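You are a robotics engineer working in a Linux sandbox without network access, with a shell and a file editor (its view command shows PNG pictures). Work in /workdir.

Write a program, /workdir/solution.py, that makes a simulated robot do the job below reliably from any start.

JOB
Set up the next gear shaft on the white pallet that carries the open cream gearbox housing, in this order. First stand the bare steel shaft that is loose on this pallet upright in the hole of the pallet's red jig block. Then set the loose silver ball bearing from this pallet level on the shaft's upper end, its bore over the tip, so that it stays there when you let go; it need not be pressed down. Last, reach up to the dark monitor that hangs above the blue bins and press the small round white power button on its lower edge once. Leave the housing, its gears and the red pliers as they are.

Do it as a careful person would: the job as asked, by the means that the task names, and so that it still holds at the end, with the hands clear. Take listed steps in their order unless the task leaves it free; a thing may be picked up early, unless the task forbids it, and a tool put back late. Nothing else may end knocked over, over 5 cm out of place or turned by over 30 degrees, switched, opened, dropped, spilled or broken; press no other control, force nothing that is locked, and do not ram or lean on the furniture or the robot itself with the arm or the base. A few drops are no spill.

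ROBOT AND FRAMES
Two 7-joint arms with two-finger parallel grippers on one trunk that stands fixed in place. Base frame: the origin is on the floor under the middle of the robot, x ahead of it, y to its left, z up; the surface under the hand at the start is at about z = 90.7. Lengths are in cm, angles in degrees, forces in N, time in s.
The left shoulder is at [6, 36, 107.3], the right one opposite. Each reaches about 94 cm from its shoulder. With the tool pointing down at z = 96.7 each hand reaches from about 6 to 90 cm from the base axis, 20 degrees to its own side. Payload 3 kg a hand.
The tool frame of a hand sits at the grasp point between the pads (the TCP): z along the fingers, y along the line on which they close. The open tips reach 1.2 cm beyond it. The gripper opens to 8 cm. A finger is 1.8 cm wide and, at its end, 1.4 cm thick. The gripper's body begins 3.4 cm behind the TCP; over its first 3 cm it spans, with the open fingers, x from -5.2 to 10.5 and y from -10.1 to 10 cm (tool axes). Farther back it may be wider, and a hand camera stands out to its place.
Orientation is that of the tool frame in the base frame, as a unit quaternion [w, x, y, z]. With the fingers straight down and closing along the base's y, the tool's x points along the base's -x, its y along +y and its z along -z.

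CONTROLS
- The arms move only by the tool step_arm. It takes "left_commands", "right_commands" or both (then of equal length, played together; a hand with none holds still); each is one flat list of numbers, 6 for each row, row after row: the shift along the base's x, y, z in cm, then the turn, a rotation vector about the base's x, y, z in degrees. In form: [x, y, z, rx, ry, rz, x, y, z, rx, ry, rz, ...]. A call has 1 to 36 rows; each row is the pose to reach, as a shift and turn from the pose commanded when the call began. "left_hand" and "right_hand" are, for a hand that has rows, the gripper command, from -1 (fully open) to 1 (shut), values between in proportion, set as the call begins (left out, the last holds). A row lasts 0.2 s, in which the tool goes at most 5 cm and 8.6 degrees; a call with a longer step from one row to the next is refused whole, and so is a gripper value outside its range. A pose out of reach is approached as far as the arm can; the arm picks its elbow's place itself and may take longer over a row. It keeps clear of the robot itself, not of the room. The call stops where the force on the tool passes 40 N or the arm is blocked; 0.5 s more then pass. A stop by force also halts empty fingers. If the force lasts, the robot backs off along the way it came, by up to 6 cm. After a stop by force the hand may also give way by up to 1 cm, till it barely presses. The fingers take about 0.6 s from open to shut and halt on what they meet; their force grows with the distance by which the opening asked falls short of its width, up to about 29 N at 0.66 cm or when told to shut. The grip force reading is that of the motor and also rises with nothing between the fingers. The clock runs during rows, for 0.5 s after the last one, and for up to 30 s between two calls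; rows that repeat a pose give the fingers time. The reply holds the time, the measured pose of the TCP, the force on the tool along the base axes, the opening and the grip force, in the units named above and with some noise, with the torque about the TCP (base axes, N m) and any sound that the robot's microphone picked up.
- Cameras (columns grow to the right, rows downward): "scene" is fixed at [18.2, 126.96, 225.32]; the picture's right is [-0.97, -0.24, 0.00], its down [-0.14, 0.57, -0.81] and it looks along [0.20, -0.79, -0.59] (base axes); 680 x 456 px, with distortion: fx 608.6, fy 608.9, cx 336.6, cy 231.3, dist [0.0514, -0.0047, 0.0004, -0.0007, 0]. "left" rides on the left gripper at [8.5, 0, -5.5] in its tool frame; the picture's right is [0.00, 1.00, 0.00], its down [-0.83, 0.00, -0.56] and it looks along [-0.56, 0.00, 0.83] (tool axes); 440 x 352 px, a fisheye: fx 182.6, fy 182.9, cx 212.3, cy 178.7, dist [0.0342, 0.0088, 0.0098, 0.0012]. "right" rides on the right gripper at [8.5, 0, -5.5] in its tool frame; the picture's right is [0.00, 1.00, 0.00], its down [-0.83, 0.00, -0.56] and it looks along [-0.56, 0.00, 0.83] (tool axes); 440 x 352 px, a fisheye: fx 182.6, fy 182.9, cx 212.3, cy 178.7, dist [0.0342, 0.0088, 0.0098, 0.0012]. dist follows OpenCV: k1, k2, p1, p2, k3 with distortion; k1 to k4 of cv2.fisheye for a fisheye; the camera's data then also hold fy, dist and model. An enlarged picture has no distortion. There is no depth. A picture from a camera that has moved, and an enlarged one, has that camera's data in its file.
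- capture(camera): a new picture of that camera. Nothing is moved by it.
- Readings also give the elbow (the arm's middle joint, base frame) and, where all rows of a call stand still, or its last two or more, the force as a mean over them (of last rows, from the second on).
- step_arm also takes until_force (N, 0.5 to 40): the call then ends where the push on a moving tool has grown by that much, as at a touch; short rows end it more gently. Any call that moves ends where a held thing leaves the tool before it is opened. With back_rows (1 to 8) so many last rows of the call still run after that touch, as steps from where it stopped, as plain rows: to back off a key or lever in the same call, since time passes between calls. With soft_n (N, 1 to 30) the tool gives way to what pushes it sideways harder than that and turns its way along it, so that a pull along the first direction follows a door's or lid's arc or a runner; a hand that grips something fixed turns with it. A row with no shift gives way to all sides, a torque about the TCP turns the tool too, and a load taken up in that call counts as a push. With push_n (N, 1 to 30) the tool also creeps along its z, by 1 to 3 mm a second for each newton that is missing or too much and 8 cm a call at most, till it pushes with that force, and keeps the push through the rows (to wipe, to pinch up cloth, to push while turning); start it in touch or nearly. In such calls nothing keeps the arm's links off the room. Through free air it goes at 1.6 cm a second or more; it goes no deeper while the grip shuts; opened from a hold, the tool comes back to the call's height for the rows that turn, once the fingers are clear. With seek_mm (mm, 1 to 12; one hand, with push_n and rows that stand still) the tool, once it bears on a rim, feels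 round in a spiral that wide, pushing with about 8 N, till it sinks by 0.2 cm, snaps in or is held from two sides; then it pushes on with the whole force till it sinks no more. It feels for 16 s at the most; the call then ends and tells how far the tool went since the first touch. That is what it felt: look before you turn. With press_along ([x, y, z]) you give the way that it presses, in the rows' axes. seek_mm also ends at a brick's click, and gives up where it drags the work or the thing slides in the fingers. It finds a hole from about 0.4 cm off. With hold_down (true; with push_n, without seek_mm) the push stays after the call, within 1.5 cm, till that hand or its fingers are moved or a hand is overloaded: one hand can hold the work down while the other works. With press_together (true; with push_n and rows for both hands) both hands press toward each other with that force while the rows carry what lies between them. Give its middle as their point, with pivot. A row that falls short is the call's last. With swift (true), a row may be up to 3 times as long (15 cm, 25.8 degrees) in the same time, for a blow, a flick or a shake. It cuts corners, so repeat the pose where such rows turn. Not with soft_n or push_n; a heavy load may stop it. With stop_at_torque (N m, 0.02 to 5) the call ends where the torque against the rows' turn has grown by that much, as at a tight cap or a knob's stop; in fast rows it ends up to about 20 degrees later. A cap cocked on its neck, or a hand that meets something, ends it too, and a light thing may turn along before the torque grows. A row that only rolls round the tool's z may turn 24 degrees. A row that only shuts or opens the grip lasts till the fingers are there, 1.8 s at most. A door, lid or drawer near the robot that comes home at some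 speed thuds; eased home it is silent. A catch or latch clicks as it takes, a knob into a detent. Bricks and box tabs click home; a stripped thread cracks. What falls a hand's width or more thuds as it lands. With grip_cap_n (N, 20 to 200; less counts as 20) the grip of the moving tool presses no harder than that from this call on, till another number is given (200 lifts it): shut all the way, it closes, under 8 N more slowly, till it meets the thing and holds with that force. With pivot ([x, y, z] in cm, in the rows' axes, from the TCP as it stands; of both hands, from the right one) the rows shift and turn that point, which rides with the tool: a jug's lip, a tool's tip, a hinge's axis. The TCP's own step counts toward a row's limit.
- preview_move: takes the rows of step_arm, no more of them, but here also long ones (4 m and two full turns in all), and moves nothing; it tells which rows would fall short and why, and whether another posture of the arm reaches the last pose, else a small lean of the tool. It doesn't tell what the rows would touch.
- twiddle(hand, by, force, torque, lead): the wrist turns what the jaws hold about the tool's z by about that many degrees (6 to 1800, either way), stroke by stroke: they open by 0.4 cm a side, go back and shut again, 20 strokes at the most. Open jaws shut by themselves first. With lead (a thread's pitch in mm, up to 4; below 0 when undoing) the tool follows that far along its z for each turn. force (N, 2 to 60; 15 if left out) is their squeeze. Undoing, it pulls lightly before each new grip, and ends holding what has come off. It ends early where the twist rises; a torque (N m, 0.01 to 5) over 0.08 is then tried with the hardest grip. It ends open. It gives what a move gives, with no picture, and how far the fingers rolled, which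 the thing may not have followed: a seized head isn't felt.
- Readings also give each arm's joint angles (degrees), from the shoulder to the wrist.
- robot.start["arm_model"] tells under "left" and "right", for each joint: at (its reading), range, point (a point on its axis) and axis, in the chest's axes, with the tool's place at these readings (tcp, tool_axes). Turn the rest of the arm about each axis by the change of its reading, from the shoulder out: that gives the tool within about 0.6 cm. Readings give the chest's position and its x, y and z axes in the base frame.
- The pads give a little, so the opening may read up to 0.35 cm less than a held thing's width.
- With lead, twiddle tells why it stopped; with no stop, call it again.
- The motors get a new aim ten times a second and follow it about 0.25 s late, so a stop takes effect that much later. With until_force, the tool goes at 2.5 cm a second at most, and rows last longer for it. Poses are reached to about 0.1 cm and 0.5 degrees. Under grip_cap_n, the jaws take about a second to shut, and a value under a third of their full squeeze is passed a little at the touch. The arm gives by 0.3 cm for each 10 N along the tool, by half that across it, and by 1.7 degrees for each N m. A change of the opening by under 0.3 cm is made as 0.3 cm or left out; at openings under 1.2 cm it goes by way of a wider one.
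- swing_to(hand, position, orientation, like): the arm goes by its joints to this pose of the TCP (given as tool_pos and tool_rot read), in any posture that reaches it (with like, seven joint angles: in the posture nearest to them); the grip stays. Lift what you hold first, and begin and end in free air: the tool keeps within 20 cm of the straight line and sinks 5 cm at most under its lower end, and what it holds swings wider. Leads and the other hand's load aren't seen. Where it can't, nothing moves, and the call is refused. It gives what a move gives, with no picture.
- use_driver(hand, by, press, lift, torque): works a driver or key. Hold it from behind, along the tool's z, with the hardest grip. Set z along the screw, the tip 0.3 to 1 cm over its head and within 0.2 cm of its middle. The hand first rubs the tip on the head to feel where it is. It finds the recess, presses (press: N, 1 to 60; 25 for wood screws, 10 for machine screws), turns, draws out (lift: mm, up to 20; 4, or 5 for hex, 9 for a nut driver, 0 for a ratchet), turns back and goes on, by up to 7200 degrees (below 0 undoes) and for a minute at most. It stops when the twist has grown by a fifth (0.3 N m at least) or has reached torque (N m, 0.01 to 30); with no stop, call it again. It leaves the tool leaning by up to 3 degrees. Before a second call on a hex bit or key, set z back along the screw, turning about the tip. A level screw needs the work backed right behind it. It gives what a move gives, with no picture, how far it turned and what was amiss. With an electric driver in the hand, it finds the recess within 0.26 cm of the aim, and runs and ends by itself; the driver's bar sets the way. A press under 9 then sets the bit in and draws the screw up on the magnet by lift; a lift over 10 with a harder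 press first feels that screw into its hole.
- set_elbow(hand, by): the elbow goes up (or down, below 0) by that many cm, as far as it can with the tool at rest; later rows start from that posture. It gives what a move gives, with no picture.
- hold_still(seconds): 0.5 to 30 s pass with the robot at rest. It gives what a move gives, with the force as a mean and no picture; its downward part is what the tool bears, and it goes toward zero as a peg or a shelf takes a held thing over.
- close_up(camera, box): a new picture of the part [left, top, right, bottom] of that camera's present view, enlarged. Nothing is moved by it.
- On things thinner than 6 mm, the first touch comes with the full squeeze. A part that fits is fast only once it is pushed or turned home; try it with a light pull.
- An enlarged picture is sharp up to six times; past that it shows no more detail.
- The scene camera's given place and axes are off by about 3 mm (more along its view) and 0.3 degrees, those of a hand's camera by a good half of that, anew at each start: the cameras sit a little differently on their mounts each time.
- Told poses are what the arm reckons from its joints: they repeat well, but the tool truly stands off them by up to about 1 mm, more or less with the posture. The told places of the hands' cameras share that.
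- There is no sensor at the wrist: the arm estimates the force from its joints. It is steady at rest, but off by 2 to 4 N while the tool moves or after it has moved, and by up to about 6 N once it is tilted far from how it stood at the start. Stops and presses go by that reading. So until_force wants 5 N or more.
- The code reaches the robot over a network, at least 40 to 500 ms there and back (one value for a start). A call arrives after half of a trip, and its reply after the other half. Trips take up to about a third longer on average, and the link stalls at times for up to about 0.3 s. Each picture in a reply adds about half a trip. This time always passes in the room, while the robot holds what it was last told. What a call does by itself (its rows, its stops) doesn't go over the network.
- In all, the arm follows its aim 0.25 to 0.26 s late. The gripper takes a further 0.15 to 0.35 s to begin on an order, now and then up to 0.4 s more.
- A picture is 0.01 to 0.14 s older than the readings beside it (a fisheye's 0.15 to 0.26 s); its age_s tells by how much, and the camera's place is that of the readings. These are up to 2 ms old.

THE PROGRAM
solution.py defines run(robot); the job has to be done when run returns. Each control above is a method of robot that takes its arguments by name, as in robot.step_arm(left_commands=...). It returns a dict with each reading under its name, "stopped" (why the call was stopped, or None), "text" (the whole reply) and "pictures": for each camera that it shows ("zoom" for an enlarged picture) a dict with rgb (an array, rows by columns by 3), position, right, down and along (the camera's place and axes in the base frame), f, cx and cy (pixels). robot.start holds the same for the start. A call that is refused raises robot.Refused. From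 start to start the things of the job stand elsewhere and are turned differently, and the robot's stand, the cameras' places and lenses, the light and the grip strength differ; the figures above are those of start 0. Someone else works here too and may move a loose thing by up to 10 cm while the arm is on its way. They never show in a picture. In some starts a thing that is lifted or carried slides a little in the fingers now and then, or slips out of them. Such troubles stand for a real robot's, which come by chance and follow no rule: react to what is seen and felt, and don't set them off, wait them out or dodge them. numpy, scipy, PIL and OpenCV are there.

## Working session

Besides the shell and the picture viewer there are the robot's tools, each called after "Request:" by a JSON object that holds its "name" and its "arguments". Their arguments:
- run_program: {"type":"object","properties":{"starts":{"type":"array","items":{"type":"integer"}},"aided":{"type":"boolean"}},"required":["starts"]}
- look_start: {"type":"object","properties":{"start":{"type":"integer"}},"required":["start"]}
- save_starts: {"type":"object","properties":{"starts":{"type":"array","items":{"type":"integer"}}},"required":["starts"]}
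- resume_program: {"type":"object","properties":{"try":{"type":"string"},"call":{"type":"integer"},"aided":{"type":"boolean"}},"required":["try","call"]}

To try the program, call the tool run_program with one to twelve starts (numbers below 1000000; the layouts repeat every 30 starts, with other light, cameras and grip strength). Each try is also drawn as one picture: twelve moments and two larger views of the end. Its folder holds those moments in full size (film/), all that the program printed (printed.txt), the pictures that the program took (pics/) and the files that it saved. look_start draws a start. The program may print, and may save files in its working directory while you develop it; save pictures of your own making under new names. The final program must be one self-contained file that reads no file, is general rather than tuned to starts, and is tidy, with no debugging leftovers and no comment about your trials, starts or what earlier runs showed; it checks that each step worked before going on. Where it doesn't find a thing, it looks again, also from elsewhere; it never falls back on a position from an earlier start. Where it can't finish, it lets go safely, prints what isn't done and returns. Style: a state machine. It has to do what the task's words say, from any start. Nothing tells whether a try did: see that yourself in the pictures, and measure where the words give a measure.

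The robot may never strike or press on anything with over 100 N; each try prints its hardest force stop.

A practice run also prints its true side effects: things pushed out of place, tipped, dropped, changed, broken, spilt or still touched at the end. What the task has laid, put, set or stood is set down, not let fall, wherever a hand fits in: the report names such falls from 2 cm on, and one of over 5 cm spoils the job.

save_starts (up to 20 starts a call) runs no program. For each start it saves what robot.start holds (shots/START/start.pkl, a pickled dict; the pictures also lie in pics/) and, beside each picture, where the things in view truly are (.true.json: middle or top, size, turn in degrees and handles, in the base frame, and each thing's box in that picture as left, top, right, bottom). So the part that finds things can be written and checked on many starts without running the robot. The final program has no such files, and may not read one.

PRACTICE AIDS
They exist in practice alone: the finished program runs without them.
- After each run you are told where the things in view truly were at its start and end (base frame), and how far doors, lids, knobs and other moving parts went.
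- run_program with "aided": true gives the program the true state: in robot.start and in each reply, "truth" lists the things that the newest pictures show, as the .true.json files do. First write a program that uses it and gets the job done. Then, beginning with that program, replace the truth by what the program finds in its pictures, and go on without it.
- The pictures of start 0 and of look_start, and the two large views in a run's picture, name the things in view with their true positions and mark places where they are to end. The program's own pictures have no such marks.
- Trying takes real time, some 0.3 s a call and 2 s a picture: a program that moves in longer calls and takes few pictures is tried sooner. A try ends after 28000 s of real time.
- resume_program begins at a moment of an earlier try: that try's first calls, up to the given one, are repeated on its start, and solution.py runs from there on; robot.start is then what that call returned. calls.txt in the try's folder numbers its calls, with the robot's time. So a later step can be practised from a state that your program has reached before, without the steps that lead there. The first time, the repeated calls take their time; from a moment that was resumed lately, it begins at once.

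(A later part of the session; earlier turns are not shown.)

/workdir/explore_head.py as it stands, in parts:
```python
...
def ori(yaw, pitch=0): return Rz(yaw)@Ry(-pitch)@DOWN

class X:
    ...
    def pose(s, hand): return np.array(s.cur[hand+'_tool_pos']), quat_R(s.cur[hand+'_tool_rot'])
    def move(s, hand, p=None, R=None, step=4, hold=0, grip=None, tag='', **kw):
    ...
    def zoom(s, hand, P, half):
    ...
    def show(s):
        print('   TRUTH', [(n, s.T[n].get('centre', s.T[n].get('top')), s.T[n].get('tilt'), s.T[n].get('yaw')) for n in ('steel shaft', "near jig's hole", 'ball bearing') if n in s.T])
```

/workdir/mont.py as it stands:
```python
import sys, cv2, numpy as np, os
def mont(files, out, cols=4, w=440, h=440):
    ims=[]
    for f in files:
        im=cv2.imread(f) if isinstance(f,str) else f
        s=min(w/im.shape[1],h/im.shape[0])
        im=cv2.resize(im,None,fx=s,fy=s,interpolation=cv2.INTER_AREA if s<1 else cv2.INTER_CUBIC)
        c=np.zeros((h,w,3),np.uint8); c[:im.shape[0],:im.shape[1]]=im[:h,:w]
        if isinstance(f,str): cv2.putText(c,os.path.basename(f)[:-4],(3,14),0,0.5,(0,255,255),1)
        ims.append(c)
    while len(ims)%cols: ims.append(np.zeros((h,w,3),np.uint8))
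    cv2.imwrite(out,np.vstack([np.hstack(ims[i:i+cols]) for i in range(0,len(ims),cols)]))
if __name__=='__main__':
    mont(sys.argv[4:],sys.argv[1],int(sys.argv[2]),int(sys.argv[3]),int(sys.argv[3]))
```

Request:
{"name": "run_program", "arguments": {"starts": [0], "aided": true}}

```text
start 0: the program ran to its end; ended at 71 s after 45 calls; force stops 0; side effects: none; picture: runs/005_start0/film.png
truly, at the start (base frame, cm): steel shaft middle [52.9, -10.8, 97.4], turned -112.0 degrees; near jig's hole top [49.5, -0.2, 92.8], turned 89.0 degrees; ball bearing middle [52.5, 12.6, 92.7], turned -175.0 degrees; mouth of the shaft's upper journal top [52.9, -10.8, 101.9], turned -112.0 degrees; oil bottle cap middle [78.2, -22.2, 130.2], turned -180.0 degrees; oil bottle middle [78.2, -22.2, 126.3], turned -180.0 degrees; green acknowledge button middle [83.4, 31.4, 111.1], slid to -0.0 (shut 0.0, open 0.3); parts bin middle [89.4, -36.0, 129.4], turned -180.0 degrees; parts bin middle [86.9, -11.5, 129.4], turned 180.0 degrees; parts bin middle [89.4, -39.0, 108.9], turned -180.0 degrees; thumb screw middle [56.5, 64.3, 100.8], turned 180.0 degrees; cross screwdriver middle [67.0, 48.0, 93.5], turned -172.0 degrees; press ram middle [92.5, 56.5, 121.4], slid to -0.0 (shut 0.0, open 6.1); track roller middle [58.6, -34.2, 88.0], turned to 0.0 degrees (shut 0.0, open 360.0); track roller middle [58.6, -38.7, 88.0], turned to 0.0 degrees (shut 0.0, open 360.0); track roller middle [58.6, -29.6, 88.0], turned to 0.0 degrees (shut 0.0, open 360.0)
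truly, at the end (base frame, cm): steel shaft middle [49.5, -0.2, 98.2], turned -112.0 degrees; near jig's hole top [49.5, -0.2, 92.8], turned 89.0 degrees; ball bearing middle [49.5, -0.2, 103.4], turned -175.0 degrees; mouth of the shaft's upper journal top [49.5, -0.2, 102.7], turned -112.0 degrees; monitor power button middle [72.0, 2.3, 146.6], slid to -0.0 (shut 0.0, open 0.2); parts bin middle [86.9, 0.0, 129.4], turned -180.0 degrees; parts bin middle [86.9, -11.5, 129.4], turned 180.0 degrees; oil bottle middle [78.2, -22.2, 126.3], turned -180.0 degrees; washer middle [89.7, -2.9, 124.7], turned 60.0 degrees; oil bottle cap middle [78.2, -22.2, 130.2], turned -180.0 degrees; washer middle [92.4, 3.1, 124.7], turned -90.0 degrees; washer middle [92.3, -0.2, 124.7], turned -60.0 degrees; washer middle [92.5, 3.0, 124.4], turned -180.0 degrees; washer middle [92.3, 0.0, 124.4], turned -150.0 degrees; washer middle [92.5, -2.9, 124.7], turned -30.0 degrees; washer middle [92.5, -2.9, 124.4], turned -120.0 degrees
truly, parts that move: green acknowledge button slides from 0 (shut) to 3 (open) mm: -0 at the start, -0 to -0 on the way, -0 at the end; press ram slides from 0 (shut) to 61 (open) mm: -0 at the start, -0 to -0 on the way, -0 at the end; track roller turns from 0 (shut) to 360 (open) degrees: 0 at the start, 0 to 0 on the way, 0 at the end; track roller turns from 0 (shut) to 360 (open) degrees: 0 at the start, 0 to 0 on the way, 0 at the end; track roller turns from 0 (shut) to 360 (open) degrees: 0 at the start, 0 to 0 on the way, 0 at the end; track roller turns from 0 (shut) to 360 (open) degrees: 0 at the start, 0 to 0 on the way, 0 at the end; input shaft turns from 0 (shut) to 360 (open) degrees: -0 at the start, -0 to -0 on the way, -0 at the end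; track roller turns from 0 (shut) to 360 (open) degrees: 0 at the start, 0 to 0 on the way, 0 at the end
 0.0] F [2.8, -0.9, -0.3] M [0.09, -0.02, 0.17] open 4.64 28.6 [24.8, 5.1, 15.3, 116.9, -1.7, 58.1, -49.0] None []
   TRUTH [('steel shaft', [49.6, -0.2, 98.2], 1, -112.0), ("near jig's hole", [49.5, -0.2, 92.8], None, 90.0), ('ball bearing', [49.6, -0.2, 103.4], 1, -175.0)]
open 54.8 left [49.63, -0.24, 104.09] [0.001, 0.706, 0.708, 0.0] F [1.6, -1.3, -0.3] M [0.06, 0.13, 0.17] open 7.99 0.1 [24.8, 5.1, 15.3, 116.9, -1.7, 58.1, -49.0] None []
   TRUTH [('steel shaft', [49.5, -0.2, 98.2], 0, -112.0), ("near jig's hole", [49.5, -0.2, 92.8], None, 89.0), ('ball bearing', [49.5, -0.2, 103.4], 0, -175.0)]
 56.6 left [49.57, -0.23, 114.15] [0.001, 0.71, 0.705, 0.001] F [0.3, -1.4, -2.0] M [0.08, -0.09, -0.01] open 7.99 0.1 [24.4, 1.0, 15.4, 106.9, -0.3, 72.1, -50.4] None []
   TRUTH [('steel shaft', [49.5, -0.2, 98.2], 0, -112.0), ("near jig's hole", [49.5, -0.2, 92.8], None, 89.0), ('ball bearing', [49.5, -0.2, 103.4], 0, -175.0)]
 60.4 left [50.0, 15.01, 125.0] [0.258, -0.001, 0.966, -0.003] F [0.0, -0.2, -1.3] M [0.04, -0.22, 0.02] open 7.99 0.0 [6.5, -30.0, 18.8, 130.2, -3.5, 51.1, 26.8] None []
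 62.9 left [55.0, 0.06, 146.01] [0.703, 0.074, 0.704, -0.072] F [-1.1, -1.1, 0.7] M [-0.29, -0.03, 0.14] open 0.0 22.3 [-38.8, -36.1, 54.6, 115.2, -30.5, -3.6, 59.0] None []
 64.7 left [67.96, 3.04, 145.93] [0.753, 0.07, 0.65, -0.081] F [1.7, -1.8, 0.5] M [-0.18, -0.03, 0.1] open 0.0 22.2 [-81.8, -38.3, 80.1, 98.9, -23.9, -19.7, 62.8] None []
   TRUTH [('steel shaft', [49.5, -0.2, 98.2], 0, -112.0), ("near jig's hole", [49.5, -0.2, 92.8], None, 89.0), ('ball bearing', [49.5, -0.2, 103.4], 0, -175.0)]
press 69.2 left [70.73, 2.58, 146.48] [0.755, 0.071, 0.647, -0.081] F [-0.4, -3.7, 0.3] M [-0.19, 0.07, 0.35] open 0.0 23.0 [-90.6, -37.7, 87.4, 91.6, -23.7, -18.0, 62.5] stopped in row 17 (left hand): the force on the tool changed by as much as was asked; the commanded pose now lies on the row's line, as far along as the tool got ['heard: click, click', "stopped in row 17 (left hand): the force on the tool changed by as much as was asked; the commanded pose now lies on the row's line, as far along as the tool got"]
back 70.8 left [67.11, 3.37, 145.77] [0.754, 0.065, 0.648, -0.082] F [1.9, -2.7, 1.7] M [-0.2, 0.07, 0.4] open 0.0 22.8 [-79.4, -39.2, 77.9, 101.4, -22.1, -20.4, 62.0] None []
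[{'name': 'monitor power button', 'centre': [72.0, 2.3, 146.6], 'handles': [[71.8, 2.3, 146.6]], 'moves': 'slides', 'axis': [0.97, -0.21, 0.15], 'now': -0.0, 'shut_open': [0.0, 0.2]}]
```

```bash
cd /workdir; sed -e "s/('steel shaft', /S/; s/(\"near jig's hole\", /H/; s/('ball bearing', /B/; s/None \[\]//" runs/005_start0/printed.txt | cut -c1-260 | head -42;  python3 mont.py view/a.png 4 440 $(ls runs/005_start0/pics/*.png | grep -v -E "000_|scene")
```

```text
 3.0 right [50.01, -24.96, 118.03] [-0.002, -0.644, 0.765, 0.0] F [1.6, -0.3, 0.6] M [0.14, 0.18, 0.17] open 7.99 0.1 [16.2, -19.3, -1.7, 123.0, -0.8, 76.4, -65.5] 
 6.2 right [52.9, -10.85, 108.05] [0.001, 0.984, -0.176, -0.001] F [1.0, -0.9, 1.1] M [0.06, 0.1, 0.1] open 7.99 0.0 [28.3, -2.9, -0.2, 120.6, 0.0, 62.5, -131.5] 
   TRUTH [S[52.9, -10.8, 97.4], 0, -112.0), H[49.5, -0.2, 92.8], None, 89.0), B[52.5, 12.6, 92.7], 0, -175.0)]
 7.2 right [52.86, -10.78, 106.01] [-0.005, 0.985, -0.173, 0.0] F [0.2, 1.3, 0.6] M [-0.1, 0.18, -0.03] open 7.99 0.1 [28.3, -2.1, -0.1, 122.8, 0.5, 59.0, -132.2] 
 8.9 right [52.95, -10.84, 99.72] [0.001, 0.985, -0.173, 0.001] F [0.4, 0.3, 1.8] M [-0.03, 0.15, 0.04] open 7.99 0.0 [28.0, 2.5, 0.2, 127.1, -0.2, 50.5, -131.8] 
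grip 11.3 right [52.95, -10.84, 99.75] [0.001, 0.985, -0.173, 0.001] F [0.9, 1.2, 2.0] M [-0.05, 0.15, 0.03] open 2.88 29.5 [28.0, 2.4, 0.2, 127.1, -0.2, 50.5, -131.8] 
   TRUTH [S[52.9, -10.8, 97.4], 0, -112.0), H[49.5, -0.2, 92.8], None, 89.0), B[52.5, 12.6, 92.7], 0, -175.0)]
lift 12.9 right [52.91, -10.83, 105.81] [0.001, 0.985, -0.173, 0.001] F [0.3, -0.5, -2.6] M [0.08, 0.06, -0.12] open 2.88 28.9 [27.8, -1.8, 0.5, 122.7, -0.2, 59.1, -131.8] 
   TRUTH [S[52.8, -10.8, 103.4], 0, -112.0), H[49.5, -0.2, 92.8], None, 89.0), B[52.5, 12.6, 92.7], 0, -175.0)]
carry 15.2 right [49.55, -0.21, 105.73] [-0.002, 0.985, -0.174, -0.002] F [-0.1, -0.2, -2.0] M [-0.01, 0.06, 0.11] open 2.88 28.8 [33.0, 3.5, 6.5, 116.4, -0.2, 60.1, -120.5] 
   TRUTH [S[49.5, -0.2, 103.4], 1, -112.0), H[49.5, -0.2, 92.8], None, 89.0), B[52.5, 12.6, 92.7], 0, -175.0)]
align 16.6 right [49.54, -0.19, 104.23] [0.002, 0.985, -0.174, 0.001] F [1.4, -1.3, -3.2] M [0.13, 0.11, 0.18] open 2.88 29.6 [33.0, 4.4, 6.6, 117.5, -0.8, 58.3, -120.0] 
insert 20.4 right [49.54, -0.17, 100.54] [0.002, 0.985, -0.174, 0.001] F [0.3, -0.3, -1.6] M [0.02, -0.02, 0.02] open 2.88 28.8 [32.8, 6.9, 6.8, 120.0, -1.3, 53.3, -119.7] stopped in row 14 (right hand): the force on the tool changed by as much as was asked; t
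rest 21.8 right [49.54, -0.17, 100.54] [0.002, 0.985, -0.174, 0.001] F [0.0, -0.3, -1.7] M [0.03, 0.0, 0.01] open 2.88 29.2 [32.8, 6.9, 6.8, 120.0, -1.3, 53.3, -119.7] 
   TRUTH [S[49.5, -0.2, 98.2], 0, -112.0), H[49.5, -0.2, 92.8], None, 89.0), B[52.5, 12.6, 92.7], 0, -175.0)]
open 24.1 right [49.54, -0.17, 100.54] [0.002, 0.985, -0.174, 0.001] F [0.1, -0.5, 1.0] M [0.03, 0.0, 0.02] open 5.98 0.1 [32.8, 6.9, 6.8, 119.9, -1.3, 53.3, -119.7] 
 25.7 right [49.5, -0.2, 110.54] [-0.001, 0.985, -0.174, -0.002] F [1.4, 0.5, -0.1] M [-0.01, 0.17, 0.0] open 5.98 0.1 [32.1, 1.3, 7.3, 111.7, 0.1, 67.0, -120.6] 
   TRUTH [S[49.5, -0.2, 98.2], 0, -112.0), H[49.5, -0.2, 92.8], None, 89.0), B[52.5, 12.6, 92.7], 0, -175.0)]
 29.0 right [50.02, -36.03, 124.99] [0.002, -0.643, 0.766, 0.0] F [1.6, -0.1, 0.8] M [0.1, 0.19, 0.01] open 5.98 0.1 [9.6, -21.3, -7.8, 114.5, -2.7, 86.4, -77.4] 
 32.2 left [52.47, 12.65, 111.99] [0.0, 0.708, 0.706, 0.003] F [0.7, 0.2, -0.8] M [-0.08, -0.16, -0.05] open 7.99 0.1 [18.8, -6.7, 7.6, 119.0, 0.7, 67.5, -64.0] 
   TRUTH [S[49.5, -0.2, 98.2], 0, -112.0), H[49.5, -0.2, 92.8], None, 89.0), B[52.5, 12.6, 92.7], 0, -175.0)]
 33.8 left [52.48, 12.61, 108.05] [-0.002, 0.707, 0.707, -0.002] F [0.7, -1.6, -0.8] M [0.19, -0.21, 0.17] open 6.8 0.1 [18.8, -4.9, 7.7, 122.8, 0.9, 62.3, -64.0] 
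 40.5 left [52.54, 12.59, 93.38] [0.004, 0.707, 0.707, -0.001] F [1.2, -0.3, -0.7] M [0.08, -0.03, 0.24] open 6.8 0.0 [18.7, 6.7, 8.0, 132.6, -1.1, 40.4, -62.6] 
grip 42.5 left [52.55, 12.59, 93.4] [0.004, 0.707, 0.707, 0.0] F [1.3, -0.4, -0.8] M [0.08, -0.04, 0.24] open 4.64 29.0 [18.7, 6.7, 8.0, 132.6, -1.1, 40.3, -62.5] 
   TRUTH [S[49.5, -0.2, 98.2], 0, -112.0), H[49.5, -0.2, 92.8], None, 89.0), B[52.6, 12.6, 92.7], 0, -175.0)]
lift 44.7 left [52.55, 12.62, 106.08] [-0.001, 0.707, 0.707, -0.002] F [0.0, -0.4, -2.1] M [-0.02, -0.15, -0.11] open 4.64 29.2 [18.3, -3.9, 8.2, 124.6, 0.8, 59.3, -64.0] 
   TRUTH [S[49.5, -0.2, 98.2], 0, -112.0), H[49.5, -0.2, 92.8], None, 89.0), B[52.6, 12.7, 105.3], 1, -175.0)]
carry 47.2 left [49.45, -0.21, 105.91] [-0.001, 0.706, 0.708, -0.001] F [1.9, -1.2, -1.7] M [0.26, 0.37, 0.19] open 4.64 29.2 [24.8, 3.9, 15.3, 115.6, -1.1, 60.8, -49.3] 
   TRUTH [S[49.5, -0.2, 98.2], 0, -112.0), H[49.5, -0.2, 92.8], None, 89.0), B[49.4, -0.2, 105.2], 1, -175.0)]
align 48.5 left [49.59, -0.29, 105.64] [0.001, 0.706, 0.708, 0.003] F [1.5, -1.2, -1.8] M [0.15, 0.25, 0.24] open 4.64 29.0 [24.9, 4.2, 15.3, 115.8, -1.6, 60.0, -49.0] 
insert 51.3 left [49.6, -0.25, 104.09] [0.001, 0.706, 0.708, 0.002] F [1.5, -1.3, -0.1] M [0.08, 0.15, 0.23] open 4.64 29.3 [24.9, 5.0, 15.3, 117.1, -1.9, 58.0, -48.8] stopped in row 11 (left hand): the force on the tool changed by as much as was asked; the co
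rest 52.8 left [49.63, -0.24, 104.09] [0.001, 0.706, 0.708, 0.0] F [2.8, -0.9, -0.3] M [0.09, -0.02, 0.17] open 4.64 28.6 [24.8, 5.1, 15.3, 116.9, -1.7, 58.1, -49.0] 
   TRUTH [S[49.6, -0.2, 98.2], 1, -112.0), H[49.5, -0.2, 92.8], None, 90.0), B[49.6, -0.2, 103.4], 1, -175.0)]
open 54.8 left [49.63, -0.24, 104.09] [0.001, 0.706, 0.708, 0.0] F [1.6, -1.3, -0.3] M [0.06, 0.13, 0.17] open 7.99 0.1 [24.8, 5.1, 15.3, 116.9, -1.7, 58.1, -49.0] 
   TRUTH [S[49.5, -0.2, 98.2], 0, -112.0), H[49.5, -0.2, 92.8], None, 89.0), B[49.5, -0.2, 103.4], 0, -175.0)]
 56.6 left [49.57, -0.23, 114.15] [0.001, 0.71, 0.705, 0.001] F [0.3, -1.4, -2.0] M [0.08, -0.09, -0.01] open 7.99 0.1 [24.4, 1.0, 15.4, 106.9, -0.3, 72.1, -50.4] 
   TRUTH [S[49.5, -0.2, 98.2], 0, -112.0), H[49.5, -0.2, 92.8], None, 89.0), B[49.5, -0.2, 103.4], 0, -175.0)]
 60.4 left [50.0, 15.01, 125.0] [0.258, -0.001, 0.966, -0.003] F [0.0, -0.2, -1.3] M [0.04, -0.22, 0.02] open 7.99 0.0 [6.5, -30.0, 18.8, 130.2, -3.5, 51.1, 26.8] 
 62.9 left [55.0, 0.06, 146.01] [0.703, 0.074, 0.704, -0.072] F [-1.1, -1.1, 0.7] M [-0.29, -0.03, 0.14] open 0.0 22.3 [-38.8, -36.1, 54.6, 115.2, -30.5, -3.6, 59.0] 
 64.7 left [67.96, 3.04, 145.93] [0.753, 0.07, 0.65, -0.081] F [1.7, -1.8, 0.5] M [-0.18, -0.03, 0.1] open 0.0 22.2 [-81.8, -38.3, 80.1, 98.9, -23.9, -19.7, 62.8] 
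   TRUTH [S[49.5, -0.2, 98.2], 0, -112.0), H[49.5, -0.2, 92.8], None, 89.0), B[49.5, -0.2, 103.4], 0, -175.0)]
press 69.2 left [70.73, 2.58, 146.48] [0.755, 0.071, 0.647, -0.081] F [-0.4, -3.7, 0.3] M [-0.19, 0.07, 0.35] open 0.0 23.0 [-90.6, -37.7, 87.4, 91.6, -23.7, -18.0, 62.5] stopped in row 17 (left hand): the force on the tool changed by as much as was asked; the
```

View /workdir/view/a.png

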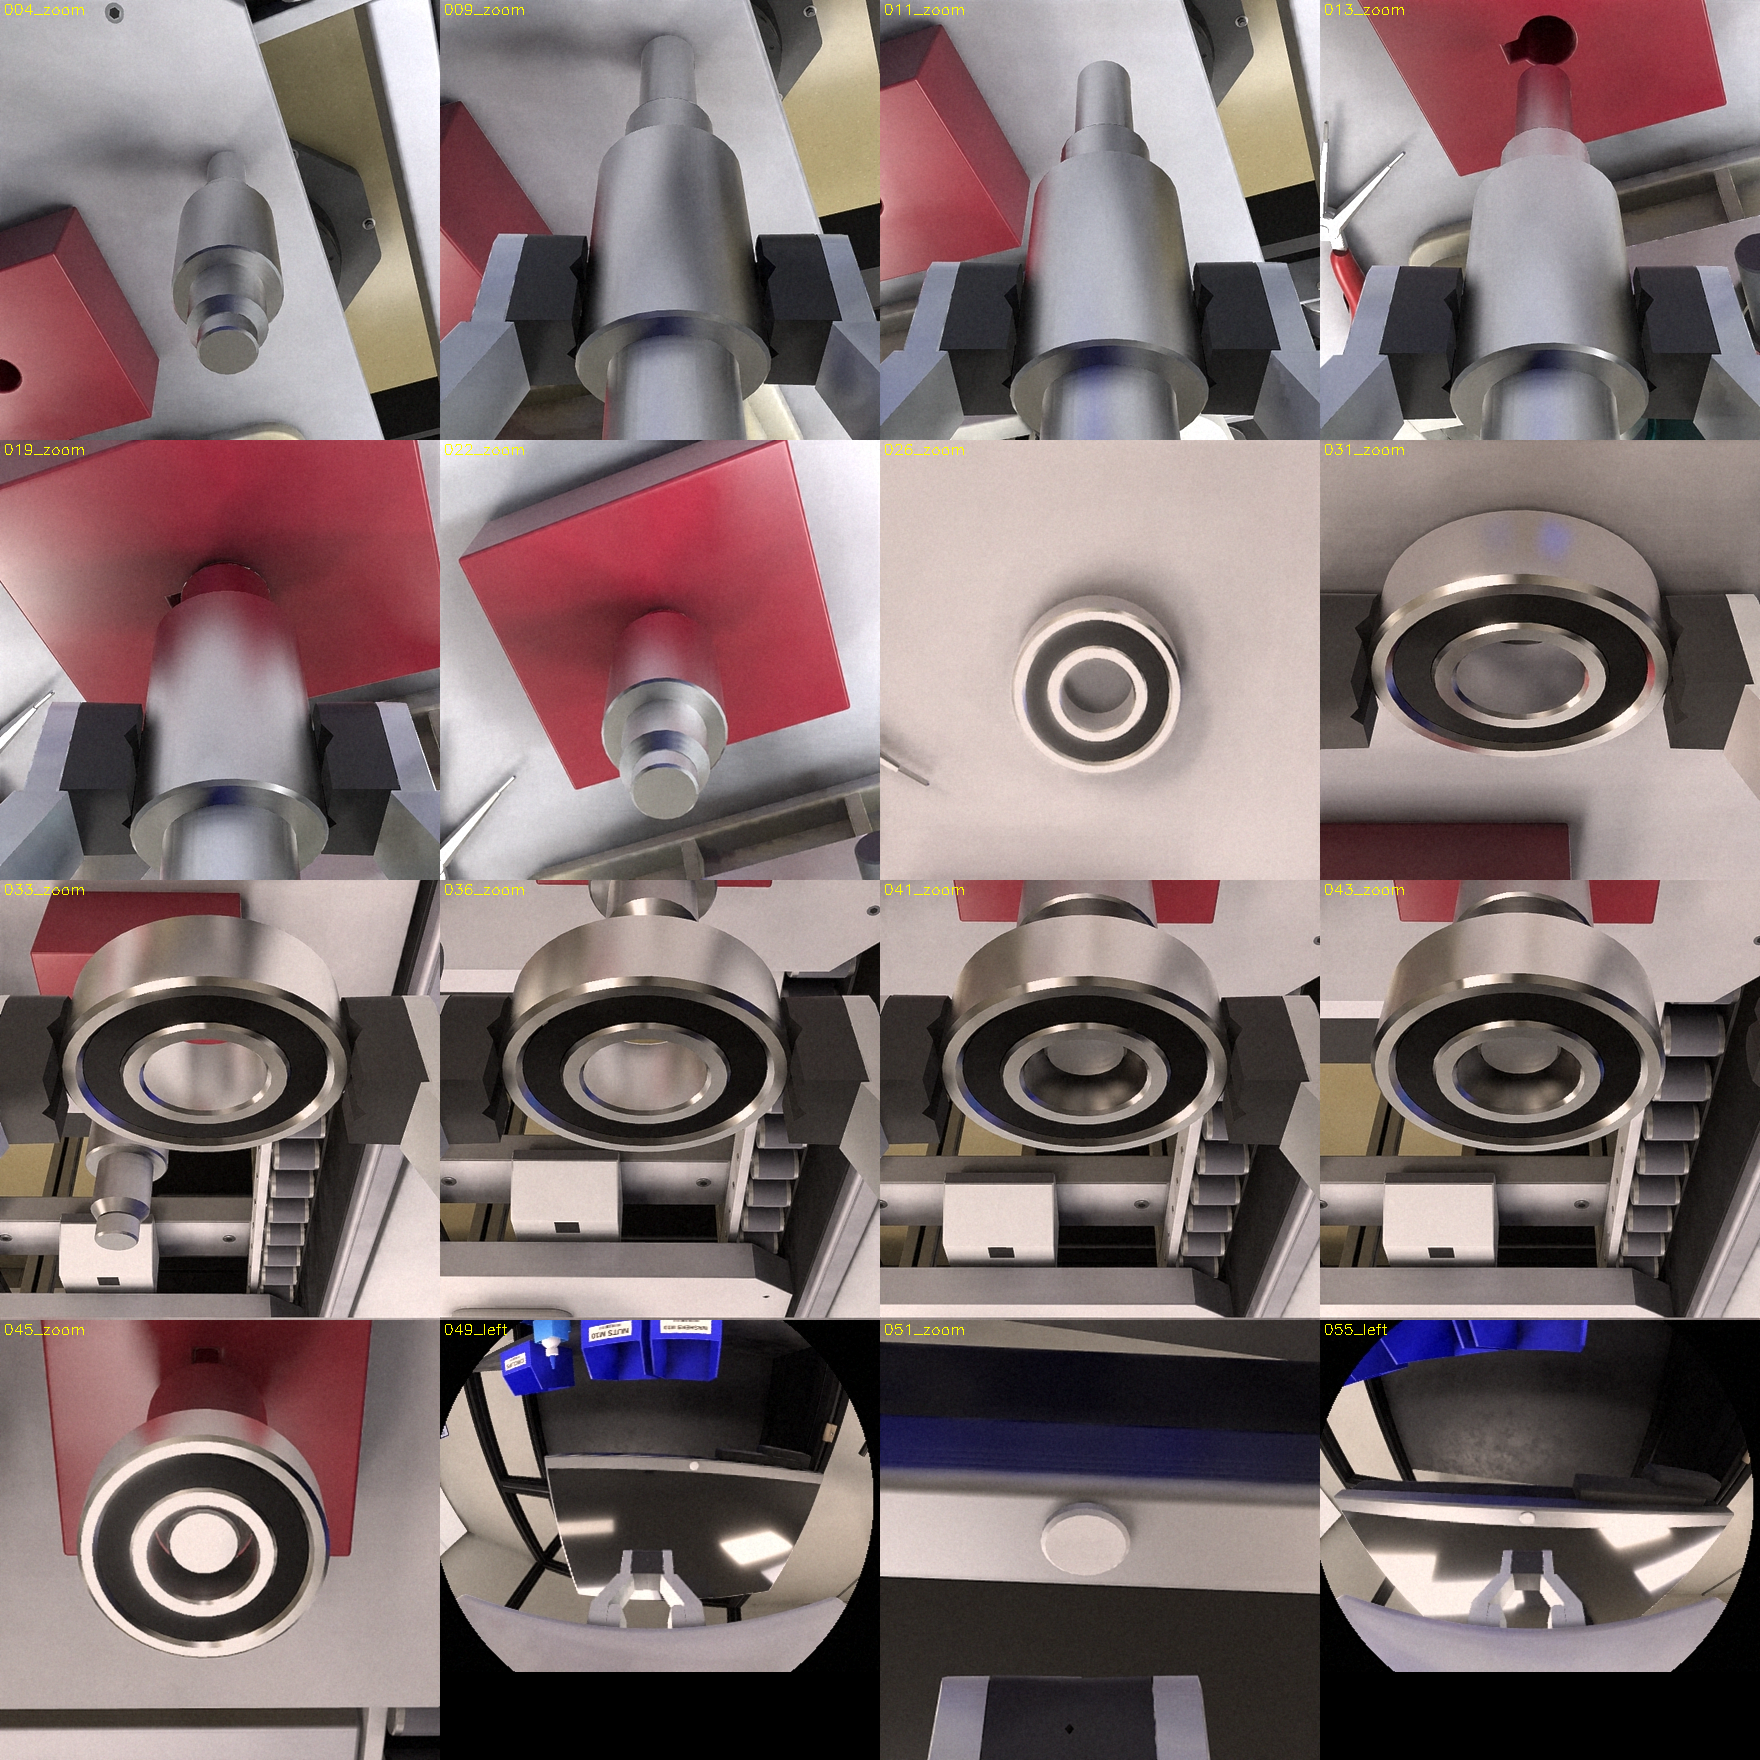

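```bash
cd /workdir; cat explore_head.py > solution.py; cat >> solution.py <<'EOF'
import builtins, io
LOG = open('log.txt', 'w')
def print(*a):
    builtins.print(*a, file=LOG, flush=True)
def run(robot):
    x = X(robot); T = x.T
    S = lambda: np.array(T['steel shaft']['centre']); H = lambda: np.array(T["near jig's hole"]['top']); B = lambda: np.array(T['ball bearing']['centre'])
    x.show()
    x.move('right', [50, -25, 118], ori(80))
    R = ori(150)
    for k in range(3):
        s0 = S()
        x.move('right', [*S()[:2], 108], R)
        x.zoom('right', S(), 100)
        if np.linalg.norm(S()-s0) < 0.5: break
    x.move('right', [*S()[:2], 106], R)
    x.move('right', [*S()[:2], 99.8], R, step=2, hold=1, until_force=10)
    x.move('right', hold=4, grip=1, tag='grip')
    p = x.pose('right')[0]
    x.move('right', p+[0,0,6], R, step=1.5, tag='lift')
    x.zoom('right', x.pose('right')[0]-[0,0,3], 80)
    x.move('right', [*H()[:2], 105.8], R, step=2, hold=1, tag='carry')
    x.zoom('right', x.pose('right')[0]-[0,0,3], 80)
    p = x.pose('right')[0]
    if x.cur['right_opening'] < 1.4 or T['steel shaft']['tilt'] > 3:
        print('LOST'); x.move('right', hold=20); x.zoom('right', S(), 100); return
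    x.move('right', [*(p+H()-S())[:2], 104.2], R, step=1, hold=1, tag='align')
    p = x.pose('right')[0]
    x.move('right', [*p[:2], 100.2], R, step=0.3, until_force=8, tag='insert')
    x.move('right', hold=4, grip=-0.5, tag='open')
    p = x.pose('right')[0]
    x.move('right', p+[0,0,10], R, step=2)
    x.zoom('right', S(), 100)
    x.move('right', [50, -36, 125], ori(80))
    R = ori(-90)
    for k in range(3):
        s0 = B()
        x.move('left', [*B()[:2], 110], R)
        x.zoom('left', B(), 100)
        if np.linalg.norm(B()-s0) < 0.5: break
    x.move('left', [*B()[:2], 108], R, grip=-0.7)
    x.move('left', [*B()[:2], 93.45], R, step=2, hold=1, until_force=10)
    x.move('left', hold=4, grip=1, tag='grip')
    p = x.pose('left')[0]
    x.move('left', [*p[:2], 106], R, step=2, tag='lift')
    x.zoom('left', x.pose('left')[0], 80)
    x.move('left', [*S()[:2], 106], R, step=2, hold=1, tag='carry')
    x.zoom('left', x.pose('left')[0], 80)
    if x.cur['left_opening'] < 4 or T['ball bearing']['tilt'] > 8:
        print('LOST'); x.move('left', hold=20); x.zoom('left', B(), 100); return
    p = x.pose('left')[0]
    x.move('left', [*(p+S()-B())[:2], 105.6], R, step=1, hold=1, tag='align')
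    p = x.pose('left')[0]
    x.move('left', [*p[:2], 102.4], R, step=0.2, until_force=6, tag='insert')
    x.move('left', hold=4, grip=-1, tag='open')
    p = x.pose('left')[0]
    x.move('left', p+[0,0,10], R, step=2)
    x.zoom('left', p, 60)
EOF
```

```text
(no output)
```

Request:
{"name": "run_program", "arguments": {"starts": [1,2,3,4,5,6,7,8,9,10,11,12], "aided": true}}

```text
start 1: the program ran to its end; ended at 52 s after 30 calls; force stops 0; side effects: none; picture: runs/006_start1/film.png
truly, at the start (base frame, cm): steel shaft middle [62.0, -17.0, 97.4], turned -148.0 degrees; near jig's hole top [60.8, -2.1, 92.8], turned 5.0 degrees; ball bearing middle [62.0, 7.9, 92.7], turned -176.0 degrees; mouth of the shaft's upper journal top [62.0, -17.0, 101.9], turned -148.0 degrees; oil bottle middle [83.2, -32.2, 126.3], turned -180.0 degrees; thumb screw middle [61.5, 54.3, 100.8], turned 180.0 degrees; washer middle [86.7, -13.0, 124.4], turned -120.0 degrees; parts bin middle [91.9, -21.5, 129.4], turned 180.0 degrees; parts bin middle [94.4, -46.0, 129.4], turned -180.0 degrees; green acknowledge button middle [88.5, 21.4, 111.1], slid to -0.0 (shut 0.0, open 0.3); gearbox cover middle [61.5, 64.1, 102.9], turned 180.0 degrees; cross screwdriver middle [72.0, 38.0, 93.5], turned -172.0 degrees; 4 mm hex driver bit middle [84.4, 14.7, 108.2], turned -180.0 degrees; input shaft middle [39.9, -14.3, 99.8], turned to -0.0 degrees (shut 0.0, open 360.0); small gear assembly middle [39.5, -14.3, 99.8], turned -180.0 degrees; 5 mm hex driver bit middle [84.4, 13.1, 108.2], turned -180.0 degrees
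truly, at the end (base frame, cm): steel shaft middle [60.8, -2.1, 98.2], turned -148.0 degrees; near jig's hole top [60.8, -2.1, 92.8], turned 5.0 degrees; ball bearing middle [60.8, -2.1, 103.4], turned -173.0 degrees; mouth of the shaft's upper journal top [60.8, -2.1, 102.7], turned -148.0 degrees; shaft jig middle [60.8, -2.1, 93.8], turned 5.0 degrees; large gear assembly middle [39.5, -7.7, 99.8], turned 180.0 degrees; output shaft middle [39.4, -7.7, 99.8], turned to 0.0 degrees (shut 0.0, open 360.0); pliers handle middle [46.9, 7.0, 92.6], turned to 30.0 degrees (shut 0.0, open 38.0); workpiece pallet middle [47.3, -5.7, 90.7], turned 180.0 degrees; input shaft middle [39.9, -14.3, 99.8], turned to -0.0 degrees (shut 0.0, open 360.0); small gear assembly middle [39.5, -14.3, 99.8], turned 180.0 degrees; circlip pliers middle [45.7, 2.8, 92.6], turned -34.0 degrees; 5 mm hex driver bit middle [84.4, 13.1, 108.2], turned -180.0 degrees; gearbox housing middle [39.5, -9.0, 95.9], turned 180.0 degrees; track roller middle [63.6, 10.4, 88.0], turned to 0.0 degrees (shut 0.0, open 360.0); 4 mm hex driver bit middle [84.4, 14.7, 108.2], turned -180.0 degrees
truly, parts that move: green acknowledge button slides from 0 (shut) to 3 (open) mm: -0 at the start, -0 to -0 on the way, -0 at the end; input shaft turns from 0 (shut) to 360 (open) degrees: -0 at the start, -0 to -0 on the way, -0 at the end; output shaft turns from 0 (shut) to 360 (open) degrees: 0 at the start, 0 to 0 on the way, 0 at the end; track roller turns from 0 (shut) to 360 (open) degrees: 0 at the start, 0 to 0 on the way, 0 at the end; track roller turns from 0 (shut) to 360 (open) degrees: -0 at the start, -0 to 0.6 on the way, 0 at the end; track roller turns from 0 (shut) to 360 (open) degrees: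 0 at the start, 0 to 0 on the way, 0 at the end; track roller turns from 0 (shut) to 360 (open) degrees: 0 at the start, 0 to 0 on the way, 0 at the end; track roller turns from 0 (shut) to 360 (open) degrees: 0 at the start, 0 to 0 on the way, 0 at the end

start 2: the program ran to its end; ended at 55 s after 30 calls; force stops 0; side effects: none; picture: runs/006_start2/film.png
truly, at the start (base frame, cm): steel shaft middle [49.6, -9.2, 97.4], turned 145.0 degrees; near jig's hole top [57.8, -3.8, 92.8], turned 179.0 degrees; ball bearing middle [58.9, 7.5, 92.7], turned -28.0 degrees; mouth of the shaft's upper journal top [49.7, -9.2, 101.9], turned 145.0 degrees; circlip middle [92.9, -39.2, 124.4], turned 170.0 degrees; circlip middle [92.8, -43.2, 124.4], turned 100.0 degrees; thumb screw middle [61.5, 59.3, 100.8], turned 180.0 degrees; nut middle [89.8, -17.5, 124.7], turned 142.0 degrees; parts bin middle [94.4, -41.0, 129.4], turned -180.0 degrees; nut middle [89.8, -15.3, 124.7], turned 119.0 degrees; circlip middle [96.3, -39.2, 124.4], turned 30.0 degrees; nut middle [92.0, -17.7, 124.7], turned 50.0 degrees; nut middle [89.5, -13.2, 124.7], turned 96.0 degrees; circlip middle [96.4, -43.1, 124.4], turned -40.0 degrees; parts bin middle [91.9, -16.5, 129.4], turned 180.0 degrees; nut middle [92.1, -15.3, 124.7], turned 27.0 degrees
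truly, at the end (base frame, cm): steel shaft middle [57.8, -3.8, 98.2], turned 145.0 degrees; near jig's hole top [57.8, -3.8, 92.8], turned 179.0 degrees; ball bearing middle [57.8, -3.8, 103.4], turned -28.0 degrees; mouth of the shaft's upper journal top [57.8, -3.8, 102.7], turned 145.0 degrees; shaft jig middle [57.8, -3.8, 93.8], turned 179.0 degrees; large gear assembly middle [39.5, -2.7, 99.8], turned 180.0 degrees; output shaft middle [39.4, -2.7, 99.8], turned to 0.0 degrees (shut 0.0, open 360.0); input shaft middle [39.7, -9.3, 99.8], turned to 0.8 degrees (shut 0.0, open 360.0); small gear assembly middle [39.4, -9.3, 99.8], turned -180.0 degrees; workpiece pallet middle [47.3, -0.7, 90.7], turned -180.0 degrees; gearbox housing middle [39.5, -4.0, 95.9], turned 180.0 degrees; pliers handle middle [46.9, 12.0, 92.6], turned to 30.0 degrees (shut 0.0, open 38.0); circlip pliers middle [45.7, 7.8, 92.6], turned -33.0 degrees; track roller middle [63.6, -16.4, 88.0], turned to 0.0 degrees (shut 0.0, open 360.0); track roller middle [63.6, -21.0, 88.0], turned to 0.0 degrees (shut 0.0, open 360.0); track roller middle [63.6, 15.4, 88.0], turned to 0.0 degrees (shut 0.0, open 360.0)
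truly, parts that move: input shaft turns from 0 (shut) to 360 (open) degrees: 0.1 at the start, 0.1 to 0.8 on the way, 0.8 at the end; output shaft turns from 0 (shut) to 360 (open) degrees: 0 at the start, 0 to 0 on the way, 0 at the end; track roller turns from 0 (shut) to 360 (open) degrees: 0 at the start, 0 to 0 on the way, 0 at the end; track roller turns from 0 (shut) to 360 (open) degrees: 0 at the start, 0 to 0 on the way, 0 at the end; track roller turns from 0 (shut) to 360 (open) degrees: 0 at the start, 0 to 0 on the way, 0 at the end; track roller turns from 0 (shut) to 360 (open) degrees: -0 at the start, -0 to 0.1 on the way, 0 at the end; track roller turns from 0 (shut) to 360 (open) degrees: 0 at the start, 0 to 0 on the way, 0 at the end; track roller turns from 0 (shut) to 360 (open) degrees: 0 at the start, 0 to 0 on the way, 0 at the end

start 3: the program ran to its end; ended at 52 s after 30 calls; force stops 0; side effects: none; picture: runs/006_start3/film.png
truly, at the start (base frame, cm): steel shaft middle [50.8, -13.1, 97.4], turned -154.0 degrees; near jig's hole top [61.3, -6.1, 92.8], turned -73.0 degrees; ball bearing middle [59.6, 9.6, 92.7], turned 139.0 degrees; mouth of the shaft's upper journal top [50.8, -13.1, 101.9], turned -154.0 degrees; thumb screw middle [61.5, 59.3, 100.8], turned 180.0 degrees; green acknowledge button middle [88.5, 26.4, 111.1], slid to -0.0 (shut 0.0, open 0.3); parts bin middle [94.4, -41.0, 129.4], turned -180.0 degrees; 4 mm hex driver bit middle [84.4, 19.7, 108.2], turned -180.0 degrees; 5 mm hex driver bit middle [84.4, 18.1, 108.2], turned -180.0 degrees; parts bin middle [91.9, -16.5, 129.4], turned 180.0 degrees; cross screwdriver middle [72.0, 43.0, 93.5], turned -172.0 degrees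; track roller middle [63.6, -34.6, 88.0], turned to 0.0 degrees (shut 0.0, open 360.0); track roller middle [63.6, -39.2, 88.0], turned to 0.0 degrees (shut 0.0, open 360.0); track roller middle [63.6, -30.1, 88.0], turned to 0.0 degrees (shut 0.0, open 360.0); gearbox cover middle [61.5, 69.1, 102.9], turned 180.0 degrees; track roller middle [63.6, -43.7, 88.0], turned to 0.0 degrees (shut 0.0, open 360.0)
truly, at the end (base frame, cm): steel shaft middle [61.3, -6.1, 98.2], turned -155.0 degrees; near jig's hole top [61.3, -6.1, 92.8], turned -73.0 degrees; ball bearing middle [61.3, -6.1, 103.4], turned 139.0 degrees; mouth of the shaft's upper journal top [61.3, -6.1, 102.7], turned -155.0 degrees; shaft jig middle [61.3, -6.1, 93.8], turned -73.0 degrees; input shaft middle [39.9, -9.3, 99.8], turned to -0.0 degrees (shut 0.0, open 360.0); small gear assembly middle [39.5, -9.3, 99.8], turned -180.0 degrees; large gear assembly middle [39.5, -2.7, 99.8], turned -180.0 degrees; output shaft middle [39.4, -2.7, 99.8], turned to 0.0 degrees (shut 0.0, open 360.0); workpiece pallet middle [47.3, -0.7, 90.7], turned -180.0 degrees; track roller middle [63.6, -16.4, 88.0], turned to 0.4 degrees (shut 0.0, open 360.0); gearbox housing middle [39.5, -4.0, 95.9], turned -180.0 degrees; track roller middle [63.6, -21.0, 88.0], turned to 0.0 degrees (shut 0.0, open 360.0); pliers handle middle [46.9, 12.0, 92.6], turned to 30.0 degrees (shut 0.0, open 38.0); circlip pliers middle [45.7, 7.8, 92.6], turned -33.0 degrees; track roller middle [63.6, -25.5, 88.0], turned to 0.0 degrees (shut 0.0, open 360.0)
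truly, parts that move: green acknowledge button slides from 0 (shut) to 3 (open) mm: -0 at the start, -0 to -0 on the way, -0 at the end; track roller turns from 0 (shut) to 360 (open) degrees: 0 at the start, 0 to 0 on the way, 0 at the end; track roller turns from 0 (shut) to 360 (open) degrees: 0 at the start, 0 to 0 on the way, 0 at the end; track roller turns from 0 (shut) to 360 (open) degrees: 0 at the start, 0 to 0 on the way, 0 at the end; track roller turns from 0 (shut) to 360 (open) degrees: 0 at the start, 0 to 0 on the way, 0 at the end; input shaft turns from 0 (shut) to 360 (open) degrees: -0 at the start, -0 to -0 on the way, -0 at the end; output shaft turns from 0 (shut) to 360 (open) degrees: 0 at the start, 0 to 0 on the way, 0 at the end; track roller turns from 0 (shut) to 360 (open) degrees: 0 at the start, 0 to 0 on the way, 0 at the end

start 4: the program crashed; ended at 53 s after 27 calls; force stops 0; side effects: none; picture: runs/006_start4/film.png
truly, at the start (base frame, cm): steel shaft middle [62.7, -14.4, 97.4], turned 149.0 degrees; near jig's hole top [57.2, -1.1, 92.8], turned 180.0 degrees; ball bearing middle [63.7, 10.0, 92.7], turned -164.0 degrees; mouth of the shaft's upper journal top [62.7, -14.4, 101.9], turned 149.0 degrees; oil bottle cap middle [83.2, -27.2, 130.2], turned -180.0 degrees; oil bottle middle [83.2, -27.2, 126.3], turned -180.0 degrees; thumb screw middle [61.5, 59.3, 100.8], turned 180.0 degrees; green acknowledge button middle [88.5, 26.4, 111.1], slid to -0.0 (shut 0.0, open 0.3); parts bin middle [94.4, -41.0, 129.4], turned -180.0 degrees; parts bin middle [91.9, -16.5, 129.4], turned 180.0 degrees; cross screwdriver middle [72.0, 43.0, 93.5], turned -172.0 degrees; track roller middle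 [63.6, -34.6, 88.0], turned to 0.0 degrees (shut 0.0, open 360.0); track roller middle [63.6, -39.2, 88.0], turned to 0.0 degrees (shut 0.0, open 360.0); track roller middle [63.6, -30.1, 88.0], turned to 0.0 degrees (shut 0.0, open 360.0); gearbox cover middle [61.5, 69.1, 102.9], turned 180.0 degrees; track roller middle [63.6, -43.7, 88.0], turned to 0.0 degrees (shut 0.0, open 360.0)
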